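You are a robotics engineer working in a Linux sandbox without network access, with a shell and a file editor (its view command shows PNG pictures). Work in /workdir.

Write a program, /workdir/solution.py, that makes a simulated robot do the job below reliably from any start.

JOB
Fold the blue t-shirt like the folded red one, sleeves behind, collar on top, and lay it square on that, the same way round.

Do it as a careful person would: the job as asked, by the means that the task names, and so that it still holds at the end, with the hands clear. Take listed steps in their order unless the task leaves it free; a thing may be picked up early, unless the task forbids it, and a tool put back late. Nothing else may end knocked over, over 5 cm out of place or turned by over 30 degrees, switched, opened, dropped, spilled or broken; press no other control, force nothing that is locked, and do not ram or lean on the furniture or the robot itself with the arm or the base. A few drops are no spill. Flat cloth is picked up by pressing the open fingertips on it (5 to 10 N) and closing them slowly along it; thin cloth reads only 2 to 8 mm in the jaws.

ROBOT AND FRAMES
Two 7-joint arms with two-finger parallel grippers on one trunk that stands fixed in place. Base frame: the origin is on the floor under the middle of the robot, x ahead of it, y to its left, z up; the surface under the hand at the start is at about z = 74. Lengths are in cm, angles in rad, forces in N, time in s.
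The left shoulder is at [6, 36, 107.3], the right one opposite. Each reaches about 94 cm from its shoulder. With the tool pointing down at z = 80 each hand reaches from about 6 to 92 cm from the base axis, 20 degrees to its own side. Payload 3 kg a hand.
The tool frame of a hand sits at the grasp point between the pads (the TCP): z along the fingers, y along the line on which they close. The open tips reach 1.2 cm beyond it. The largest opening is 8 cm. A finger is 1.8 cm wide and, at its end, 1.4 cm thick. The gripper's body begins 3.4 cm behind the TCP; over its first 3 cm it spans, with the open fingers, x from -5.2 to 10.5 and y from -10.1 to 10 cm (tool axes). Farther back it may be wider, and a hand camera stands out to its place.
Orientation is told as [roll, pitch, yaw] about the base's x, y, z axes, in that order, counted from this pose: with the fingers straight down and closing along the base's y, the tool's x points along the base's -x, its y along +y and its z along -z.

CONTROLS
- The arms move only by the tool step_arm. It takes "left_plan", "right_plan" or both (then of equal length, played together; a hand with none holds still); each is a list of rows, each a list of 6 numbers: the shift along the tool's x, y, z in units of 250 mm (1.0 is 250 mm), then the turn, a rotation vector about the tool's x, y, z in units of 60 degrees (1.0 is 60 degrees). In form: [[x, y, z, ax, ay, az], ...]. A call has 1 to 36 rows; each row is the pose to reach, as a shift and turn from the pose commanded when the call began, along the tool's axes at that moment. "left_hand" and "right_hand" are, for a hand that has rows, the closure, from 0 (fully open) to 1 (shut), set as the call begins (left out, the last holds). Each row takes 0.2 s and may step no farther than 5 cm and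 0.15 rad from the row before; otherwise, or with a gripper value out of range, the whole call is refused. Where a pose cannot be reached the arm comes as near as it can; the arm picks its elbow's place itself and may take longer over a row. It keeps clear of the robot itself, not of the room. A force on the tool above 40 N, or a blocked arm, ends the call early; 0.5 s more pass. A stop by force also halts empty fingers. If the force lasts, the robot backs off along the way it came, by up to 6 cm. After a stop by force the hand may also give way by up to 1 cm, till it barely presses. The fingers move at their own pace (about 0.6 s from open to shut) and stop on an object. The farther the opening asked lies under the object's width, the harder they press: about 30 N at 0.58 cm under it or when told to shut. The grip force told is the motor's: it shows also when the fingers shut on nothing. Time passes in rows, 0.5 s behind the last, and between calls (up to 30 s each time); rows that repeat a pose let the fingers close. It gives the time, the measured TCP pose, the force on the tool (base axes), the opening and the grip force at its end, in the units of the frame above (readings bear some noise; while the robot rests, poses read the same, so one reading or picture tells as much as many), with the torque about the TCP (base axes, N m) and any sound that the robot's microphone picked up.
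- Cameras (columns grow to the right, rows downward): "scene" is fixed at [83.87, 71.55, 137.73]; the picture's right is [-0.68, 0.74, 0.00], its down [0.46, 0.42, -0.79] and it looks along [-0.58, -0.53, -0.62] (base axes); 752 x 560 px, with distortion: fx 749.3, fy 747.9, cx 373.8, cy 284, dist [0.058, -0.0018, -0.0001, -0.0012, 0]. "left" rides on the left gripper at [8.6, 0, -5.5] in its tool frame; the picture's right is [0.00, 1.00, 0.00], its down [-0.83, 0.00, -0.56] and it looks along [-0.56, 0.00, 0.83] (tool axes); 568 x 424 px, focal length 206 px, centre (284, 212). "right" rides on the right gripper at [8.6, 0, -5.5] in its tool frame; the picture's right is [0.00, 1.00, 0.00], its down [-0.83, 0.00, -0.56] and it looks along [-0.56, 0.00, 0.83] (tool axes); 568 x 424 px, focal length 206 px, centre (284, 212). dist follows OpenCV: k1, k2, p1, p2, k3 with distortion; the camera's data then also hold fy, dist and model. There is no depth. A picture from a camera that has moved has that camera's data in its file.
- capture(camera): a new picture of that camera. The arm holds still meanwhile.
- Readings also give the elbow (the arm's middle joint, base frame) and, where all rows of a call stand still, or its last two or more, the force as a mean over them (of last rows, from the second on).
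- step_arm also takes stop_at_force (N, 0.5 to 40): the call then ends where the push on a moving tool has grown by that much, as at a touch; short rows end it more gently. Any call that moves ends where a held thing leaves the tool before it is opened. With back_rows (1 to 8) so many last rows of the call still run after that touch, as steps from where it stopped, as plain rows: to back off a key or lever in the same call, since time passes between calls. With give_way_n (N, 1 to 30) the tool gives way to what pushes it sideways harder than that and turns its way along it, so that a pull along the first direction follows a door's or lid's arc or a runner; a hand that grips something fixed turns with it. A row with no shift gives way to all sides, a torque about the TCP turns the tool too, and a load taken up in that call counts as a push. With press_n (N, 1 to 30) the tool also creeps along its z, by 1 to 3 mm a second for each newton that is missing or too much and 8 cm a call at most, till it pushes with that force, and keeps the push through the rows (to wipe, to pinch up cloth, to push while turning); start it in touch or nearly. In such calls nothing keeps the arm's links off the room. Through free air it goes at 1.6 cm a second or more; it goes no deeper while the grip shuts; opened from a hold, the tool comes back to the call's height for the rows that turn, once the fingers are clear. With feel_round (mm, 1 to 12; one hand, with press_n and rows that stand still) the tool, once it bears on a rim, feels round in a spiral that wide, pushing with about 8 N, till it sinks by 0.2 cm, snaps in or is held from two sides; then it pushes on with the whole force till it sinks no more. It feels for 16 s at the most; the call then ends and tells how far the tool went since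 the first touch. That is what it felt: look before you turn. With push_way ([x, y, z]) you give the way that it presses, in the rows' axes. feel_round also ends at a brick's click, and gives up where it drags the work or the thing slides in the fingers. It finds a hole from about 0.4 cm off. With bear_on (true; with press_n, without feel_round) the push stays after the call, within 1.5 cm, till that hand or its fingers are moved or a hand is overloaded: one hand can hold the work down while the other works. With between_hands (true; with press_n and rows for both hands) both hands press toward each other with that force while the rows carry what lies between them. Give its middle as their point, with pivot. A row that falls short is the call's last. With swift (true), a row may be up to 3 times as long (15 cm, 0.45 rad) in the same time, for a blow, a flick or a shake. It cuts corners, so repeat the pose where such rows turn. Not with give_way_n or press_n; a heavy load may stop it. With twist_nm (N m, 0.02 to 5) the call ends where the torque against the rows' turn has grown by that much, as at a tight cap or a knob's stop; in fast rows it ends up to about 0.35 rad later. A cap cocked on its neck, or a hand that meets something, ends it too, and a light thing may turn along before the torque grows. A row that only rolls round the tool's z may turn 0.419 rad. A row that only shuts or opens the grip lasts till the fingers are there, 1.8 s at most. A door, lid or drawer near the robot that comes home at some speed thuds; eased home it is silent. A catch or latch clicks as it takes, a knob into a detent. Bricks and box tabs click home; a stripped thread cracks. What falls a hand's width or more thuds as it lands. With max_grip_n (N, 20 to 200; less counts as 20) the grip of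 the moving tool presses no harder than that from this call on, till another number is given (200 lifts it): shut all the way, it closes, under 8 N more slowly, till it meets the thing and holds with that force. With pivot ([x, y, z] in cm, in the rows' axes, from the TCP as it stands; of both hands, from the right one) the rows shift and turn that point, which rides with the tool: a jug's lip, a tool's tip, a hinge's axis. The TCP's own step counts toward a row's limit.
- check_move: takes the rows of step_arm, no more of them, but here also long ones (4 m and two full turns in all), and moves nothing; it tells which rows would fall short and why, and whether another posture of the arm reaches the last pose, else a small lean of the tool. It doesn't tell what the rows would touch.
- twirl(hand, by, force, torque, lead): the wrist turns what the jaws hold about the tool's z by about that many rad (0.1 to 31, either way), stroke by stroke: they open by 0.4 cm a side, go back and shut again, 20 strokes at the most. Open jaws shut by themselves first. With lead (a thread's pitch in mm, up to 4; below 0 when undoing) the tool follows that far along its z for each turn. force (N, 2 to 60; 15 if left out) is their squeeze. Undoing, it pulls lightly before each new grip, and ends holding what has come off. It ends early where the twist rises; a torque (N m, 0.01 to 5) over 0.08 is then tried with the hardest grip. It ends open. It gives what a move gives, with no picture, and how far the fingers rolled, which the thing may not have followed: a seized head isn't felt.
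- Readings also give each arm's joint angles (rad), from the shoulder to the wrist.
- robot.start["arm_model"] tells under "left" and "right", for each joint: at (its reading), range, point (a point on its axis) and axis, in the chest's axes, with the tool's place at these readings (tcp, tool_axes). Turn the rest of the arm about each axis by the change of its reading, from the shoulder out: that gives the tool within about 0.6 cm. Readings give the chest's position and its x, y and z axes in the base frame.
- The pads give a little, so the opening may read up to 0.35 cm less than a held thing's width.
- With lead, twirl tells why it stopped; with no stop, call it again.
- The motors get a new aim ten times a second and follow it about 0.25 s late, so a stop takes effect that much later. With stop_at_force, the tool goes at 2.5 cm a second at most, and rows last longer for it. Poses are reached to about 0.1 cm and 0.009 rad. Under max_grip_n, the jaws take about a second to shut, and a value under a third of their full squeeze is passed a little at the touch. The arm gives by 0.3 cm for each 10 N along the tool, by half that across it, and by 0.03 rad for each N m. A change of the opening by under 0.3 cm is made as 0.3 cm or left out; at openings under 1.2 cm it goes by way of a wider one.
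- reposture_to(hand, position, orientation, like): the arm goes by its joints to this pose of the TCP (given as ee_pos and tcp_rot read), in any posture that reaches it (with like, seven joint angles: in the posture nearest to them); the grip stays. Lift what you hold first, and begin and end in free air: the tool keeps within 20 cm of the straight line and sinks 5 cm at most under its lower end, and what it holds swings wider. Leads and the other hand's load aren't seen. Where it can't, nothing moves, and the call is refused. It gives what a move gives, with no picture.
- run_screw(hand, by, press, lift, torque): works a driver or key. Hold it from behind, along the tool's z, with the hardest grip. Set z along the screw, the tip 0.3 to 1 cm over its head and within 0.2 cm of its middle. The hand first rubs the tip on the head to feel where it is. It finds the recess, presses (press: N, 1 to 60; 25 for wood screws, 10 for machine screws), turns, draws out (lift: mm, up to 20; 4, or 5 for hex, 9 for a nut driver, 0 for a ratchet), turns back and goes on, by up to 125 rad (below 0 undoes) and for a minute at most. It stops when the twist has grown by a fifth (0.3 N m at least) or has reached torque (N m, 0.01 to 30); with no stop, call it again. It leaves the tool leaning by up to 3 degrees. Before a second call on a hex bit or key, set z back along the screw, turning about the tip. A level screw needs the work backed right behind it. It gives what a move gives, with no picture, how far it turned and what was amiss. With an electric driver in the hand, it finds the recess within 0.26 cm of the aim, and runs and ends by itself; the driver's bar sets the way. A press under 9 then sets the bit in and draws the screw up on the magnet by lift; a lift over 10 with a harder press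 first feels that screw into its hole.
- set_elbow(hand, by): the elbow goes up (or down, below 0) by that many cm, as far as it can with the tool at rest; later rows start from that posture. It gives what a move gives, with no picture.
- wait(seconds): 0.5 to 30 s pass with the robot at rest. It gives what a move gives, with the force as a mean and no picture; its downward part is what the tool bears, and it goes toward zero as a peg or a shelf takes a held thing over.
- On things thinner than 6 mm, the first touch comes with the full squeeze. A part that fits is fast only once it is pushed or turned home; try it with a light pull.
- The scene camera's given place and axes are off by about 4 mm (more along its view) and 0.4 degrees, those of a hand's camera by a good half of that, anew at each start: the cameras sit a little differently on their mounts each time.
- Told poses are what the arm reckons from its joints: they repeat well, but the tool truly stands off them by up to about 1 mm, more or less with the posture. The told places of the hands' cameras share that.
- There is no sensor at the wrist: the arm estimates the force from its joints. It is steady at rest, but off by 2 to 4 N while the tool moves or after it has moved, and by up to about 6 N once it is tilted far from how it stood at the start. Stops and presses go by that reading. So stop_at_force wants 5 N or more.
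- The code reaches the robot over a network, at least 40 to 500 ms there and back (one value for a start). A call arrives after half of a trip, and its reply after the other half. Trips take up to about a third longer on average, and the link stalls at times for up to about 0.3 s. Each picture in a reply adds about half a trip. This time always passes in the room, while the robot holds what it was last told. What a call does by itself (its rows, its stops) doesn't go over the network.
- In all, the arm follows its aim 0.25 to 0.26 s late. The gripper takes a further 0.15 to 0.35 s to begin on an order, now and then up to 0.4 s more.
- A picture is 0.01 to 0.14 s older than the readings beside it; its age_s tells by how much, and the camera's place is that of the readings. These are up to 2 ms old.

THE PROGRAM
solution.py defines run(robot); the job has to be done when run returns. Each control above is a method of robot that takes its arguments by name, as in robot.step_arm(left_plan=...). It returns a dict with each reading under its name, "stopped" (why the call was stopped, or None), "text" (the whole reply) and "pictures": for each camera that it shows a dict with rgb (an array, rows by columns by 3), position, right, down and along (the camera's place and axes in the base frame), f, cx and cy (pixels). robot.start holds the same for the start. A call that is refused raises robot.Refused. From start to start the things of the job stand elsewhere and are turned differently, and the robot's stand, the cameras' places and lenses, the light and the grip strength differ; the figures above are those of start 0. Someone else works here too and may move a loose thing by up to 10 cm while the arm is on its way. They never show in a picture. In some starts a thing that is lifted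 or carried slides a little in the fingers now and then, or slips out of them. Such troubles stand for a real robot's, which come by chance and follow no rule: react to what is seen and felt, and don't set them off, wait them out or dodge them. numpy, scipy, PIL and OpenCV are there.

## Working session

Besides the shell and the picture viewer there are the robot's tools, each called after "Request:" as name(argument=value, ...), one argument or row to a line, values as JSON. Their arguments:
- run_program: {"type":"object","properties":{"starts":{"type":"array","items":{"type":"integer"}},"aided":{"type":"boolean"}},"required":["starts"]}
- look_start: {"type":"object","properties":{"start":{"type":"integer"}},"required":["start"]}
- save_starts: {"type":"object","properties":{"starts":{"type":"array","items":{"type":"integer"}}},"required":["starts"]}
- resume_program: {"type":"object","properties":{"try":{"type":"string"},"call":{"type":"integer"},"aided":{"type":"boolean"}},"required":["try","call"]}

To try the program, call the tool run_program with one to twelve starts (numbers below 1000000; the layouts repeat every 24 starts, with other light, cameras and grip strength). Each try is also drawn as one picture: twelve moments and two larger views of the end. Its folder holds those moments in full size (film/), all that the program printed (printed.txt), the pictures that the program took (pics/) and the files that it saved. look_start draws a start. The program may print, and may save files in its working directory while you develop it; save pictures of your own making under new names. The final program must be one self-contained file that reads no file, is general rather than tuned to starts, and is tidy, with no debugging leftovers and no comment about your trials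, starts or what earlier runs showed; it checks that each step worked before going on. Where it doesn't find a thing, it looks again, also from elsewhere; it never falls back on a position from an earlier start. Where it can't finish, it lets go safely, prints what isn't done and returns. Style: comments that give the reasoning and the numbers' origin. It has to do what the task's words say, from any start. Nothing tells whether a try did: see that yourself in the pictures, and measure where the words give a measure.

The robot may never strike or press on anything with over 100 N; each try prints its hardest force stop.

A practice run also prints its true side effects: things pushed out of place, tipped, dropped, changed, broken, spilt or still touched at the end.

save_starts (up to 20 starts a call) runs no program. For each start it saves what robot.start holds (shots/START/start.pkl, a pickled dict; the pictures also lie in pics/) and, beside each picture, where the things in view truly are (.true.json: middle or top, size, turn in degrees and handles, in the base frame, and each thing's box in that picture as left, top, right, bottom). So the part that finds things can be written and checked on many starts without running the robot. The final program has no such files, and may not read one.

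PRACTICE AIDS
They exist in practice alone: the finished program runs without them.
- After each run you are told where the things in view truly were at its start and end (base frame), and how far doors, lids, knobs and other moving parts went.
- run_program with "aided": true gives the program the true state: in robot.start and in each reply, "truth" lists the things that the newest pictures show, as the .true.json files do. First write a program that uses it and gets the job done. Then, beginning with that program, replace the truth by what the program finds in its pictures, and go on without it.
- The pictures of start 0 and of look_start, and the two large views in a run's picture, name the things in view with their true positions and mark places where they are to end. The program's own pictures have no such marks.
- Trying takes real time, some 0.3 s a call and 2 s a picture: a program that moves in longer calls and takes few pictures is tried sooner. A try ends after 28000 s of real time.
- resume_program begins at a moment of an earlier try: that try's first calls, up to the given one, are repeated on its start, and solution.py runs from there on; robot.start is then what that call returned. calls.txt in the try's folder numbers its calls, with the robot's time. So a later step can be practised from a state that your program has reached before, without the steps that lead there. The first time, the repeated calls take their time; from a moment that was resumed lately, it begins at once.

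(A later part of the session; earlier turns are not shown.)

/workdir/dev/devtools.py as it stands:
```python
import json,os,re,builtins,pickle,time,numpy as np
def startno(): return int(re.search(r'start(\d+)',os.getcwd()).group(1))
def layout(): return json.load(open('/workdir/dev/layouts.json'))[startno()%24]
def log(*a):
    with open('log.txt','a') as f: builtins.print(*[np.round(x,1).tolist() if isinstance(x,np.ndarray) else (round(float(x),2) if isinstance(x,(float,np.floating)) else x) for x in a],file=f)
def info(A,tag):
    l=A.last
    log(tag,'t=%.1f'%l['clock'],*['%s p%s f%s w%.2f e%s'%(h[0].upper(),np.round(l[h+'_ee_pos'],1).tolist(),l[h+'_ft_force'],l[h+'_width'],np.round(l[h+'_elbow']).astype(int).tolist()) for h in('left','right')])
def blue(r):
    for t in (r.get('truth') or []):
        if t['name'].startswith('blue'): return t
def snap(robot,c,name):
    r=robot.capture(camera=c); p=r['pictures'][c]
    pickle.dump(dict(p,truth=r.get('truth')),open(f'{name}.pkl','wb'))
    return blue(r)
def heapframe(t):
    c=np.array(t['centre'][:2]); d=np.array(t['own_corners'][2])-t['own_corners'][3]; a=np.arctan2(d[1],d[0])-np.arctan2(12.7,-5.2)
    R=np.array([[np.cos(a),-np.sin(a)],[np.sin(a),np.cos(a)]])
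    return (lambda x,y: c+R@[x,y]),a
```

```bash
cd /workdir; cat dev/exp.py dev/exp3.py dev/exp7.py
```

```text
from arms import *
from devtools import *
def view(hand,c,dist=50,yaw=None):
    yaw=heading(outward(hand,c)) if yaw is None else yaw
    for lean in range(-18,50,2):
        p=pose(c,TABLE,yaw,rad(lean)*way(yaw)); a=rad(lean+18)
        eye=np.array([*(np.asarray(c)-dist*np.sin(a)*way(yaw)),TABLE+dist*np.cos(a)])
        p[:3]=eye-axes(p)@CAMERA
        if reaches(hand,p,69): break
    return p
def park(h,e=40): return pose((42,SIDE[h]*36),106,0)
def grasp(hand,xy,closing,near=None,lean=0):
    az=heading(outward(hand,xy))
    yaw=wrap(heading(closing)-np.pi/2,az if near is None else near,np.pi)
    s=np.sign(way(yaw)@outward(hand,xy))
    for t in range(lean,46):
        p=pose(xy,TABLE+1.9,yaw,s*rad(t)*way(yaw))
        if reaches(hand,p) or lowest(p)<TABLE+.8: break
    return p
def up(p,dz): return p+[0,0,dz,0,0,0]
def pinch(A,w=4.4,dz=0,**t):
    A.go(**{h:up(p,10) for h,p in t.items()},speed=45,opening={h:w for h in t})
    A.go(**{h:up(p,dz) for h,p in t.items()})
    A.go(**{h:A.at[h] for h in t},rest=3,press_n=6); info(A,'down')
    A.go(**{h:A.at[h] for h in t},opening={h:0 for h in t}); info(A,'closed')
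def spread(A,e,yc,hang,yaws,final_lean=0):
    d=norm(A.at['left'][:2]-A.at['right'][:2])-1
    def both(X,Z,lean=0): return {h:pose((X,yc+SIDE[h]*d/2),Z,yaws[h],(rad(lean),0)) for h in HANDS}
    def path(pts): 
        w=[both(*k) for k in pts]; return {h:[k[h] for k in w] for h in HANDS}
    x0=max(e+12,50); top=TABLE+hang+6
    w=both(x0,top)
    A.go(**{h:[up(A.at[h],12),w[h]] for h in HANDS}); info(A,'up')
    A.go(left=A.moved('left',dy=7),right=A.moved('right',dy=-7),stop_at_force=5)
    d=A.at['left'][1]-A.at['right'][1]-1.5; info(A,'stretched'); log('span',d)
    far=min(e+hang+5,86)
    A.go(**path([(far,top-3),(far-.25*hang,TABLE+.72*hang),(e+.5*hang,TABLE+.42*hang),(e+10,TABLE+8,final_lean/2),(e+4,TABLE+3.3,final_lean)]),speed=70); info(A,'laid')
def let_go(A,back,w=4):
    # back: hand -> xy vector
    A.go(**{h:[A.at[h],A.at[h],A.moved(h,*(.5*b)),A.moved(h,*b),A.moved(h,*(1.3*b),3),A.moved(h,*(1.3*b),7),A.moved(h,*(1.3*b),11)] for h,b in back.items()},opening={h:w for h in back})
def pile_edge(L):
    a=rad(L['yaw']); return L['pile'][1]+11.5*abs(np.sin(a))+9.5*abs(np.cos(a))+1
def unfold(A,robot,v):
    L=layout(); e=L['edge']; yc=max(pile_edge(L)+27,8)
    H,a=heapframe(blue(robot.start))
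    g=grasp('right',H(0,-10),way(a+np.pi/2))
    A.go(left=pose((40,max(38,yc+12)),110,0),right=up(g,22),speed=45)
    pinch(A,dz=.8,right=g)
    S=SHOULDER['right'][:2]; pa=rad(L['yaw'])
    az=max([rad(36)]+[heading(q-S)+10/norm(q-S) for q in [np.array(L['pile'][:2])+k*11.5*way(pa)+9.5*across(way(pa)) for k in(-1,1)]])
    Q=lambda r,z:pose(S+r*way(az),z,az+rad(30))
    A.go(right=[up(A.at['right'],16),Q(74,122)],rest=1); info(A,'hang')
    A.go(right=[Q(84,121),Q(80,114),Q(64,98),Q(48,87),Q(37,85)],speed=20)
    A.go(left=view('left',S+70*way(az),40),speed=45)
    t=snap(robot,'left','a1')
    q=np.array(t['own_corners'][2][:2]); q=q+2*unit(A.at['right'][:2]-q)
    pinch(A,dz=.5,left=grasp('left',q,way(az)))
    spread(A,e,min(yc,L['wall']-38),32,dict(left=rad(-30),right=rad(50)))
    let_go(A,{h:np.array([-1.,0]) for h in HANDS})
    A.go(left=view('left',(e+20,yc),48,0),right=park('right'),speed=45,opening=dict(left=8,right=8))
    t=snap(robot,'left','a2')
    C=np.array(t['own_corners'])[:2,:2]; C=C[np.argsort(-C[:,1])]
    u=unit(C[0]-C[1]); n=across(u)  # n points to the robot
    g={}
    for h,c in zip(HANDS,C):
        inward=-SIDE[h]*u
        closing=[inward,unit(inward+n)][v%2]
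        g[h]=grasp(h,c+[1.3*inward+1.3*n,1.2*unit(inward+n)][v%2],closing)
    pinch(A,w=4,**g)
    spread(A,e,yc,42,dict(left=A.at['left'][3],right=A.at['right'][3]),20)
    let_go(A,{h:np.array([-2.,SIDE[h]*1.]) for h in HANDS})
    A.go(left=view('left',(e+22,yc),48,0),right=park('right'),speed=45,opening=dict(left=8,right=8))
    t=snap(robot,'left','a3'); log(t); info(A,'flat')
    return t
def shirt_frame(t):
    C=np.array(t['own_corners'])[:,:2]; neck=np.array(t['neck'][:2]); hem=C[:2].mean(0); top=C[2:].mean(0)
    u=unit(top-hem); o=(top+10*u+neck+1*u)/2
    return lambda s,v:o-s*u+v*across(u), u
def flip(A,g,ends,peak,lean,near=None):
    ways={}
    for h in g:
        a=A.at[h]; d=ends[h]-a[:2]; r=norm(d)/2; z1=TABLE+3.0
        b=pose(ends[h],z1,a[3],a[4:]-rad(lean)*unit(d)); b=within_reach(h,b); b[2]+=max(0,TABLE+1.2-lowest(b))
        ways[h]=[]
        for k in range(1,7):
            f=(1-np.cos(np.pi*k/6))/2*.5+.5*k/6; p=a+(b-a)*f; p[2]+=peak*r*np.sin(np.pi*k/6); ways[h].append(p)
    A.go(**ways,speed=20,rest=1); info(A,'folded')
def side_folds(A,robot,t,v):
    P,u=shirt_frame(t); l=across(u); F=9.0
    for sgn,name in ((-1,'r'),(1,'l')):
        sl=(14.2,20.3); hm=(40.5,14.2)
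        cuff=sgn*l*.86-u*.5
        es=P(sl[0],sgn*(2*F-sl[1])); eh=P(hm[0],sgn*(2*F-hm[1]))
        far='left' if sgn>0 else 'right'; near=OTHER[far]
        if v>=2:
            g={far:grasp(far,P(sl[0],sgn*sl[1]),l),near:grasp(near,P(hm[0],sgn*hm[1]),unit(u-sgn*l),lean=20)}
            pinch(A,w=4,**g); flip(A,g,{far:es,near:eh},.75,10)
            let_go(A,{h:-sgn*l*1.5 for h in g})
        else:
            h=far
            A.go(**{OTHER[h]:park(OTHER[h])},speed=45)
            g={h:grasp(h,P(sl[0],sgn*sl[1]),l)}
            pinch(A,w=4,**g); flip(A,g,{h:es},.75,20); let_go(A,{h:-sgn*l*1.5})
            A.go(**{h:view(h,P(30,sgn*8),36)},speed=45,opening={h:8}); t=snap(robot,h,'b1'+name)
            C=np.array(t['own_corners'])[:2]; c=C[np.argmax(sgn*C[:,1])]; vv=(c[:2]-P(0,0))@l*sgn; log('corner at',vv,c)
            if vv>8:
                g={h:grasp(h,c[:2]+1.5*u-sgn*l*1.2,unit(u-sgn*l))}
                pinch(A,w=4,**g); flip(A,g,{h:eh},.75,10); let_go(A,{h:-sgn*l*1.5})
        A.go(left=view('left',P(22,0),44,0),right=park('right'),speed=45,opening=dict(left=8,right=8))
        t=snap(robot,'left','b2'+name); log(t)
from exp import *
from eyes import *
def go_park(A,h):
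    if norm(A.at[h][:3]-park(h)[:3])>3: A.fly(h,park(h))
def look(A,robot,h,c,name,dist=46,yaw=0,z=74.5,others=True):
    if others: go_park(A,OTHER[h])
    A.fly(h,view(h,c,dist,yaw))
    r=robot.capture(camera=h); p=r['pictures'][h]
    pickle.dump(dict(p,truth=r.get('truth')),open(f'{name}.pkl','wb')); info(A,name); log('   ',blue(r))
    return blue_mask(*plan_view(p,z))
def pinch(A,w=4.4,dz=0,slide={},hover=True,**t):
    for h,p in t.items():
        if hover: A.fly(h,up(p,11))
    info(A,'hover')
    A.go(**{h:[up(p,5),up(p,dz)] for h,p in t.items()},opening={h:w for h in t},speed=15)
    A.go(**{h:A.at[h] for h in t},rest=3,press_n=6); info(A,'down')
    A.go(**{h:[A.moved(h,*(k*slide.get(h,np.zeros(2)))) for k in (.3,.8,1)] for h in t},opening={h:0 for h in t},rest=2); info(A,'closed')
def hang(A,x,yc,top,yaws):
    d=max(norm(A.at['left'][:2]-A.at['right'][:2])-3,26)
    A.go(**{h:[up(A.at[h],12),pose((x,yc+SIDE[h]*d/2),top,yaws[h])] for h in HANDS}); info(A,'up')
    A.go(left=A.moved('left',dy=7),right=A.moved('right',dy=-7),stop_at_force=5)
    d=A.at['left'][1]-A.at['right'][1]-1.5; info(A,'stretched'); log('span',d)
    return lambda pts:{h:[pose((X,yc+SIDE[h]*d/2),TABLE+Z,yaws[h],(rad(l),0)) for X,Z,l in pts] for h in HANDS}
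def let_go(A,back,w=4):
    A.go(**{h:[A.at[h],A.at[h],A.moved(h,*(.5*b)),A.moved(h,*b),A.moved(h,*(1.3*b),3),A.moved(h,*(1.3*b),7),A.moved(h,*(1.3*b),11)] for h,b in back.items()},opening={h:w for h in back})
def to_flat(A,robot,v):
    L=layout(); e=L['edge']; yc=min(max(pile_edge(L)+28,6),L['wall']-36)
    H,a=heapframe(blue(robot.start))
    g=grasp('right',H(0,-10),way(a+np.pi/2))
    A.fly('left',pose((40,max(36,yc+12)),110,0))
    pinch(A,dz=.8,right=g)
    S=SHOULDER['right'][:2]; pa=rad(L['yaw'])
    az=max([rad(36)]+[heading(q-S)+10/norm(q-S) for q in [np.array(L['pile'][:2])+k*11.5*way(pa)+9.5*across(way(pa)) for k in(-1,1)]])
    Q=lambda r,z:pose(S+r*way(az),z,az+rad(30))
    A.go(right=[up(A.at['right'],16),Q(74,122)],rest=1); info(A,'hang')
    A.go(right=[Q(84,121),Q(80,114),Q(64,98),Q(48,87),Q(37,85)],speed=20)
    look(A,robot,'left',S+70*way(az),'a1',40,None,others=False)
    t=snap(robot,'left','a1')
    q=np.array(t['own_corners'][2][:2]); q=q+2*unit(A.at['right'][:2]-q)
    pinch(A,dz=.5,left=grasp('left',q,way(az)))
    path=hang(A,max(e+4,42),yc,TABLE+38,dict(left=rad(-30),right=rad(50)))
    A.go(**path([(e+3,33,0),(e+9,28,0),(e+20,18,0),(e+32,7,0),(e+36,3,0)]),speed=[22,40][v//2%2]); info(A,'laid')
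    let_go(A,{h:np.array([1.,0]) for h in HANDS})
    F=fit_pattern(look(A,robot,'left',(e+18,yc),'a2'))
    g={};sl={}
    for h in HANDS:
        sg=SIDE[h]*np.sign(F.left[1]); inward=[F.up,unit(F.up-sg*F.left)][v%2]
        g[h]=grasp(h,F.at(42.5,sg*15.5)+[.9*F.up-1.6*sg*F.left,1.3*inward][v%2],inward,near=rad(60)*-SIDE[h]); sl[h]=1.5*inward
    pinch(A,w=4,slide=sl,**g)
    path=hang(A,max(e+12,50),yc,TABLE+48,{h:A.at[h][3] for h in HANDS})
    far=min(e+48,86)
    A.go(**path([(far,45,0),(far-10.5,30,0),(e+23,18,0),(e+13,7,10),(e+9,3,15)]),speed=70)
    A.go(**path([(e+7,2.6,15)])); info(A,'laid')
    let_go(A,{h:np.array([-1.,0]) for h in HANDS})
    return look(A,robot,'left',(e+24,yc),'a3')
def edge_at(F,mask,s0,s1,sg):
    ring=F.own(outline(mask)[0]); ring[:,1]*=sg
    return ring[(ring[:,0]>s0)&(ring[:,0]<s1)][:,1].max()
def folds(A,robot,mask,v):
    F=fit_pattern(mask); log('fit',F.origin,np.degrees(F.angle),F.hit.sum())
    w=3.8
    for h,sg in (('left',1),('right',-1)):
        inward=-sg*F.left
        ring=F.own(outline(mask)[0]); end=ring[(abs(ring[:,1]-sg*12)<2),0].max()
        ve=edge_at(F,mask,end-3,end-1.5,sg); f=[9,8.2][v//2%2]
        g={h:grasp(h,F.at(end-2,sg*(ve-.8)),F.left)}
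        pinch(A,w=w,slide={h:inward*(w/2-.2)},**g); held=ve-.8-w/2
        flip(A,g,{h:F.at(end-2.8,sg*(2*f-held+.6))},1.0,15); let_go(A,{h:inward*1.5},w)
        mask=look(A,robot,h,F.at(22,sg*3),'b1'+h[0],42,others=False)
        F=Fit(*outline(mask),F.origin,F.angle); log('fit',F.origin,np.degrees(F.angle),F.hit.sum()); inward=-sg*F.left
        ve=edge_at(F,mask,13,14,sg); f=9
        g={h:grasp(h,F.at(13.3,sg*(ve-1)),unit(inward+.4*F.up))}
        pinch(A,w=w,slide={h:unit(inward+.4*F.up)*(w/2-.2)},**g); held=ve-1-w/2
        flip(A,g,{h:F.at(12.7,sg*(2*f-held+.8))},.85,20); let_go(A,{h:inward*1.5},w)
        mask=look(A,robot,'right',F.at(22,0),'b2'+h[0],42)
        if sg>0: F=Fit(*outline(mask),F.origin,F.angle); log('fit',F.origin,np.degrees(F.angle),F.hit.sum())
    return mask
def strip(mask,hint):
    P=GRID[mask]; c=P.mean(0); u=np.linalg.eigh(np.cov(P.T))[1][:,1]; u*=np.sign(u@hint)
    a=(P-c)@u; b=(P-c)@across(u); mid=abs(b)<6
    return c,u,a[mid].min(),a[mid].max(),b
def half(A,robot,mask,v):
    c,u,lo,hi,b=strip(mask,(1,0)); log('strip',c,u,lo,hi,b.min(),b.max()); fold=hi-22; l=across(u); w=4.2
    if v==0:
        g=dict(right=grasp('right',c+u*(lo+1),u,near=rad(60))); pinch(A,w=w,slide=dict(right=u*2),**g); held=lo+3.1; ends=dict(right=c+u*(2*fold-held-1.5))
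    elif v==1:
        w=7.5; g=dict(right=grasp('right',c+u*(lo+2),l)); pinch(A,w=w,**g); held=lo+2.5; ends=dict(right=c+u*(2*fold-held-1.5))
    else:
        g={h:pose(c+u*(lo+1)+SIDE[h]*l*6,75.9,heading(u)-SIDE[h]*rad(90),-SIDE[h]*rad(22)*l) for h in HANDS}
        pinch(A,w=w,slide={h:u*2 for h in HANDS},**g); held=lo+3.1; ends={h:c+u*(2*fold-held-1.5)+SIDE[h]*l*6 for h in HANDS}
    flip(A,g,ends,.85,0 if v==2 else 10); let_go(A,{h:u*1.5 for h in g},w=w)
    return look(A,robot,'right',c+u*10,'c1',32,z=75.5),u
def carry(A,robot,mask,u):
    L=layout(); pa=rad(L['yaw']); pu=way(pa); pc=np.array(L['pile'][:2])
    P=GRID[mask]; (cx,cy),(w,h),ang=cv2.minAreaRect(P.astype(np.float32)); c=np.array([cx,cy]); u=way(wrap(rad(ang),heading(u),np.pi/2))
    a=(P-c)@u; lo=a[abs((P-c)@across(u))<3].min(); log('packet',c,u,w,h)
    g=grasp('right',c+u*(lo+.8),u,near=rad(90)); pinch(A,w=5,dz=1,slide=dict(right=u*1.8),right=g)
    A.go(right=[A.moved('right',*(u*3),10),A.moved('right',*(u*9),19),A.moved('right',*(u*14),32)],speed=18); info(A,'packet up')
    yaw=pa-rad(90)
    Q=lambda a,z,lean=0:pose(pc+pu*a,78.2+z,yaw,rad(lean)*pu)
    A.go(right=Q(10.5,30),speed=18,rest=3); info(A,'over pile')
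    A.go(right=[Q(10.5,22.5),Q(6,20,5),Q(0,16.5,12),Q(-5.5,10.5,22),Q(-9,5,32),Q(-10.5,2.5,38)],speed=12,rest=1); info(A,'on pile')
    A.go(right=[A.at['right']],rest=3,opening=dict(right=4))
    A.go(right=[A.moved('right',*(-pu*3),2.5),A.moved('right',*(-pu*4),10)])
    look(A,robot,'right',pc,'d1',36,z=79.5,yaw=pa)
from arms import *
from eyes import *
from devtools import *
from exp import view, up, flip
from exp3 import let_go, edge_at, strip
from exp4 import guard, seq
def park(h): return pose((42,SIDE[h]*36),106,0)
def go_park(A,h):
    if norm(A.at[h][:3]-park(h)[:3])>3: A.fly(h,park(h))
def look(A,robot,h,c,name,dist=46,yaw=0,z=74.5,others=True):
    if others: go_park(A,OTHER[h])
    A.fly(h,view(h,c,dist,yaw))
    r=robot.capture(camera=h); p=r['pictures'][h]
    pickle.dump(dict(p,truth=r.get('truth')),open(f'{name}.pkl','wb')); log(name,'t',A.last['clock'])
    return blue_mask(*plan_view(p,z))
class Room:
    def __init__(self):
        L=layout(); self.edge=L['edge']; self.wall=L['wall']; self.pile=np.array(L['pile'][:2]); self.yaw=rad(L['yaw'])
    def off_pile(self,xy):
        d=abs(turned(np.asarray(xy)[...,:2]-self.pile,-self.yaw))-[12.2,10.2]
        return norm(np.maximum(d,0),axis=-1)
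    def clear(self,p,w):
        body=p[:3]+np.vstack([BODY,BODY*[1,.6,1]])@axes(p).T; tips=p[:3]+np.outer([-1,1],axes(p)[:,1])*(w/2+.7)
        return (body[:,2]>np.where(self.off_pile(body)<1,78.5,74.8)).all() and self.off_pile(tips).min()>1.5 and body[:,1].max()<self.wall-1.5
    def place(self):
        best=None
        for a in rad(np.arange(-20,21,4)):
            for y in range(-10,50):
                for gap in (-2,0,1.5,3,5,7):
                    o=np.array([self.edge+gap,y]); P=lambda s,v:o+s*way(a)+v*across(way(a))
                    ring=o+turned(PATTERN,a+np.pi); far=lambda h,*q:max(norm(P(*k)-SHOULDER[h][:2]) for k in q)
                    reach=max(far('left',(41,14)),far('right',(41,-14)),1+min(far(h,(38,-15),(38,-5)) for h in HANDS))
                    cost=max(reach-76,0)**2+6*max(self.edge+3.5-ring[:,0].min(),0)**2+max(37-o[0],0)**2
                    cost+=5*max(7-self.off_pile(ring).min(),0)**2+5*max(ring[:,1].max()+13-self.wall,0)**2+.01*np.degrees(a)**2+.002*(y-8)**2
                    if best is None or cost<best[0]: best=(cost,o,a,reach,self.off_pile(ring).min(),ring[:,0].min()-self.edge)
        return best
def grasp(R,hand,xy,closing,near=None,tilt=0,w=4,swing=(0,)):
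    az=heading(outward(hand,xy))
    for d in swing:
        c=turned(closing,rad(d)); yaw=wrap(heading(c)-np.pi/2,az if near is None else near,np.pi)
        s=np.sign(way(yaw)@outward(hand,xy))
        for t in range(0,46):
            p=pose(xy,TABLE+1.9,yaw,s*rad(t)*way(yaw)+rad(tilt)*c)
            if reaches(hand,p): break
        if reaches(hand,p) and R.clear(up(p,-.4),w): return p
    log('no clear grasp',hand,xy,p); return p
def pinch(A,w=4.4,dz=0,slide={},hover=True,**t):
    for h,p in t.items():
        if hover: A.fly(h,up(p,11))
    A.go(**{h:[up(p,5),up(p,dz)] for h,p in t.items()},opening={h:w for h in t},speed=15)
    A.go(**{h:A.at[h] for h in t},rest=3,press_n=6); z={h:A.at[h][2] for h in t}
    A.go(**{h:[A.moved(h,*(k*slide.get(h,np.zeros(2)))) for k in (.3,.8,1)] for h in t},opening={h:0 for h in t},rest=2)
    log('  pinch',*[x for h in t for x in (h,A.at[h][:3],'z',z[h],'lean',np.degrees(A.at[h][4:]),'w',A.width(h))])
def hang(A,o,u,s,top,yaws):
    l=across(u); d=max(norm(A.at['left'][:2]-A.at['right'][:2])-3,26)
    A.go(**{h:[up(A.at[h],12),pose(o+s*u+SIDE[h]*l*d/2,top,yaws[h])] for h in HANDS})
    A.go(**{h:A.moved(h,*(7*SIDE[h]*l)) for h in HANDS},stop_at_force=5)
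    d=norm(A.at['left'][:2]-A.at['right'][:2])-1.5; log('span',d,A.width('left'),A.width('right'))
    return lambda pts:{h:[pose(o+S*u+SIDE[h]*l*d/2,TABLE+Z,yaws[h]) for S,Z in pts] for h in HANDS}
def to_flat(A,robot,R,v):
    _,o,a,*rest=R.place(); log('place',o,np.degrees(a),*rest); u=way(a); l=across(u); e=R.edge
    H,ha=heapframe(blue(robot.start))
    g=grasp(R,'left',H(0,-10),way(ha+np.pi/2),w=4.4,swing=(0,20,-20,40,-40,60,-60,90))
    go_park(A,'right')
    pinch(A,dz=.8,left=g)
    S=SHOULDER['left'][:2]
    az=next(z for z in rad(np.arange(-32,20)) if R.off_pile(S+np.outer(np.arange(40,85,2),way(z))).min()>11)
    r0=next(r for r in range(74,55,-1) if norm(S+r*way(az)-SHOULDER['right'][:2])<82 or r<63)
    Q=lambda r,z:pose(S+(r0+r)*way(az),z,g[3]+az+rad(30)-ha)
    A.go(left=[up(A.at['left'],16),Q(0,122)],rest=1)
    A.go(left=[Q(10,121),Q(6,114),Q(-10,98),Q(-26,87),Q(-37,85)],speed=20)
    m=look(A,robot,'right',S+(r0-4)*way(az),'a1',40,None,others=False)
    P=GRID[m]; q=P[np.argmax(norm(P-A.at['left'][:2],axis=1))]; log('tip',q,blue(robot.capture(camera='right'))['own_corners'])
    q=q+2*unit(P[norm(P-q,axis=1)<5].mean(0)-q)
    pinch(A,dz=.5,right=grasp(R,'right',q,way(az),swing=(0,20,-20,40,-40)))
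    o1=np.array([max(e,36),o[1]]); u1=way(a*.5)
    path=hang(A,o1,u1,4,TABLE+38,dict(left=rad(-50),right=rad(30)))
    A.go(**path([(3,33),(9,28),(20,18),(32,7),(36,3)]),speed=22)
    let_go(A,{h:u1 for h in HANDS})
    F=fit_pattern(look(A,robot,'left',o1+18*u1,'a2'))
    g={};sl={};yaws={}
    for h in HANDS:
        sg=SIDE[h]*np.sign(F.left[1]); inward=unit(F.up-sg*F.left)
        g[h]=grasp(R,h,F.at(42.5,sg*15.5)+1.3*inward,inward,near=rad(20)*-SIDE[h]); sl[h]=1.5*inward
        yaws[h]=wrap(heading(outward(h,o+41*u+SIDE[h]*14*l)),g[h][3],np.pi)
    pinch(A,w=4,slide=sl,**g)
    path=hang(A,o,u,0,TABLE+48,yaws)
    A.go(**path([(-4,46),(1,40),(17,25),(34,9),(39.5,5),(41,3.5)]),speed=[22,40][v%2])
    let_go(A,{h:SIDE[h]*l for h in HANDS})
    return look(A,robot,'left',o+20*u,'a3')
def fold_one(A,R,start,inward,w,end,peak,lean):
    h=min(HANDS,key=lambda h:max(74,*[norm(q-SHOULDER[h][:2]) for q in (start,end)])+2*SIDE[h]*inward[1]); go_park(A,OTHER[h])
    g=grasp(R,h,start,inward,w=w,swing=(0,15,-15,30,-30))
    pinch(A,w=w,slide={h:inward*(w/2-.2)},**{h:g}); flip(A,{h:g},{h:end},peak,lean); let_go(A,{h:inward*1.5},w); return h
def folds(A,robot,R,mask):
    F=fit_pattern(mask); log('fit',F.origin,np.degrees(F.angle),F.hit.sum())
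    w=3.8
    for sg in (1,-1):
        n='rl'[sg<0]; inward=-sg*F.left
        ring=F.own(outline(mask)[0]); end=ring[(abs(ring[:,1]-sg*10)<2),0].max(); s=end-4
        ve=edge_at(F,mask,s-1,s+.5,sg); f=8.6; held=ve-.8-w/2
        h=fold_one(A,R,F.at(s,sg*(ve-.8)),inward,w,F.at(s+.3,sg*(2*f-held+.6)),1.0,15)
        mask=look(A,robot,h,F.at(22,sg*3),'b1'+n,42,others=False)
        F=Fit(*outline(mask),F.origin,F.angle); log('fit',F.origin,np.degrees(F.angle),F.hit.sum()); inward=-sg*F.left
        s,ds=14,1.8; ve=edge_at(F,mask,s-.5,s+.5,sg); f=9; held=ve-.8-w/2
        h=fold_one(A,R,F.at(s,sg*(ve-.8)),inward,w,F.at(s-ds,sg*(2*f-held+.8)),.9,25)
        mask=look(A,robot,h,F.at(22,0),'b2'+n,42,others=False)
        if sg>0: F=Fit(*outline(mask),F.origin,F.angle); log('fit',F.origin,np.degrees(F.angle),F.hit.sum())
    return mask
def pair(c,u,d,z,lean=22,fwd=0):
    l=across(u)
    return {h:pose(c+SIDE[h]*l*d,z,heading(u)-SIDE[h]*rad(90),-SIDE[h]*rad(lean)*l+rad(fwd)*u) for h in HANDS}
def half(A,robot,R,mask,v):
    c,u,lo,hi,b=strip(mask,(1,0)); l=across(u); P=GRID[mask]; a=(P-c)@u
    sh=np.mean([a[abs(b-k*6.5)<.9].min() for k in (-1,1)]); log('strip',c,np.degrees(heading(u)),lo,sh,hi,b.min(),b.max())
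    w=4.6; d=6.3; fold=lo+22; m=c+u*(sh+w/2-.7)
    for h in sorted(HANDS,key=lambda h:norm(A.at[h][:2]-m)): A.fly(h,pair(m,u,d+9,88)[h])
    A.go(**pair(m,u,d,83),opening={h:w for h in HANDS})
    pinch(A,w=w,slide={h:u*(w/2-.2) for h in HANDS},hover=False,**pair(m,u,d,75.9,fwd=4)); held=sh+w-.9
    pull=np.clip((c+u*(2*fold-held))[0]-70,0,12); c=c-pull*u
    A.go(**pair(c+u*held,u,d+.3,77.8))
    r=fold-held-.9; ws=[pair(c+u*(held+r*(1-np.cos(a)*.7-.3*(1-2*a/np.pi))),u,d+.3,77.8+[.85,.55][v//2%2]*r*np.sin(a)) for a in np.linspace(0,np.pi,8)[1:]]
    A.go(**seq(ws),speed=18,rest=1); back=u*1.5
    A.go(**{h:[A.at[h],A.at[h],A.moved(h,*(.5*back)),A.moved(h,*(back+SIDE[h]*l),2.5),A.moved(h,*(back+SIDE[h]*l*3),7),A.moved(h,*(back+SIDE[h]*l*9),11)] for h in HANDS},opening={h:w for h in HANDS})
    return look(A,robot,'right',c+u*(fold+11),'c1',32,z=75.5),u
def packet(mask,u):
    P=GRID[mask]; (cx,cy),(w,h),ang=cv2.minAreaRect(P.astype(np.float32)); c=np.array([cx,cy]); u=way(wrap(rad(ang),heading(u),np.pi/2))
    a=(P-c)@u; b=(P-c)@across(u); log('packet',c,np.degrees(heading(u)),np.ptp(a),np.ptp(b),mask.sum()/16/w/h)
    return c,u,a[abs(b)<7].min(),a[abs(b)<7].max(),b[abs(a)<3].min(),b[abs(a)<3].max()
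def side_drag(A,robot,R,mask,u,w=5,T=13):
    pu=way(R.yaw); pl=across(pu); h='right'
    c,u,lo,hi,rt,lt=packet(mask,u); l=across(u); mid=c+u*((lo+hi)/2-.5)
    g=grasp(R,h,mid+l*(rt+w/2-.7),l,tilt=10,w=w); pinch(A,w=w,dz=.3,slide={h:l*(w/2-.2)},right=g)
    p=A.at[h]; a=p[:2]+T*l; b=R.pile-.5*pu+pl*((rt-lt)/2+w-1.4+T); k=norm(b-a)/3
    t=np.linspace(0,1,15)[1:,None]; B=[a,a-k*l*.8,b+k*pl*1.3,b]
    P=(1-t)**3*B[0]+3*t*(1-t)**2*B[1]+3*t*t*(1-t)*B[2]+t**3*B[3]; D=(1-t)**2*(B[1]-B[0])+2*t*(1-t)*(B[2]-B[1])+t*t*(B[3]-B[2])
    ws=[]
    for q,d in zip(P,D):
        xy=q+T*unit(d); left=norm(q-b)
        ws.append(pose(xy,np.interp(left,[0,5,11,30,40],[81,82.5,84,84,80]),p[3]+wrap(heading(d)-heading(-l))))
    A.go(right=ws,speed=14,rest=1); let_go(A,{h:-pl*1.5},w)
    return look(A,robot,'right',R.pile,'d2',34,z=79.7,yaw=R.yaw)
```

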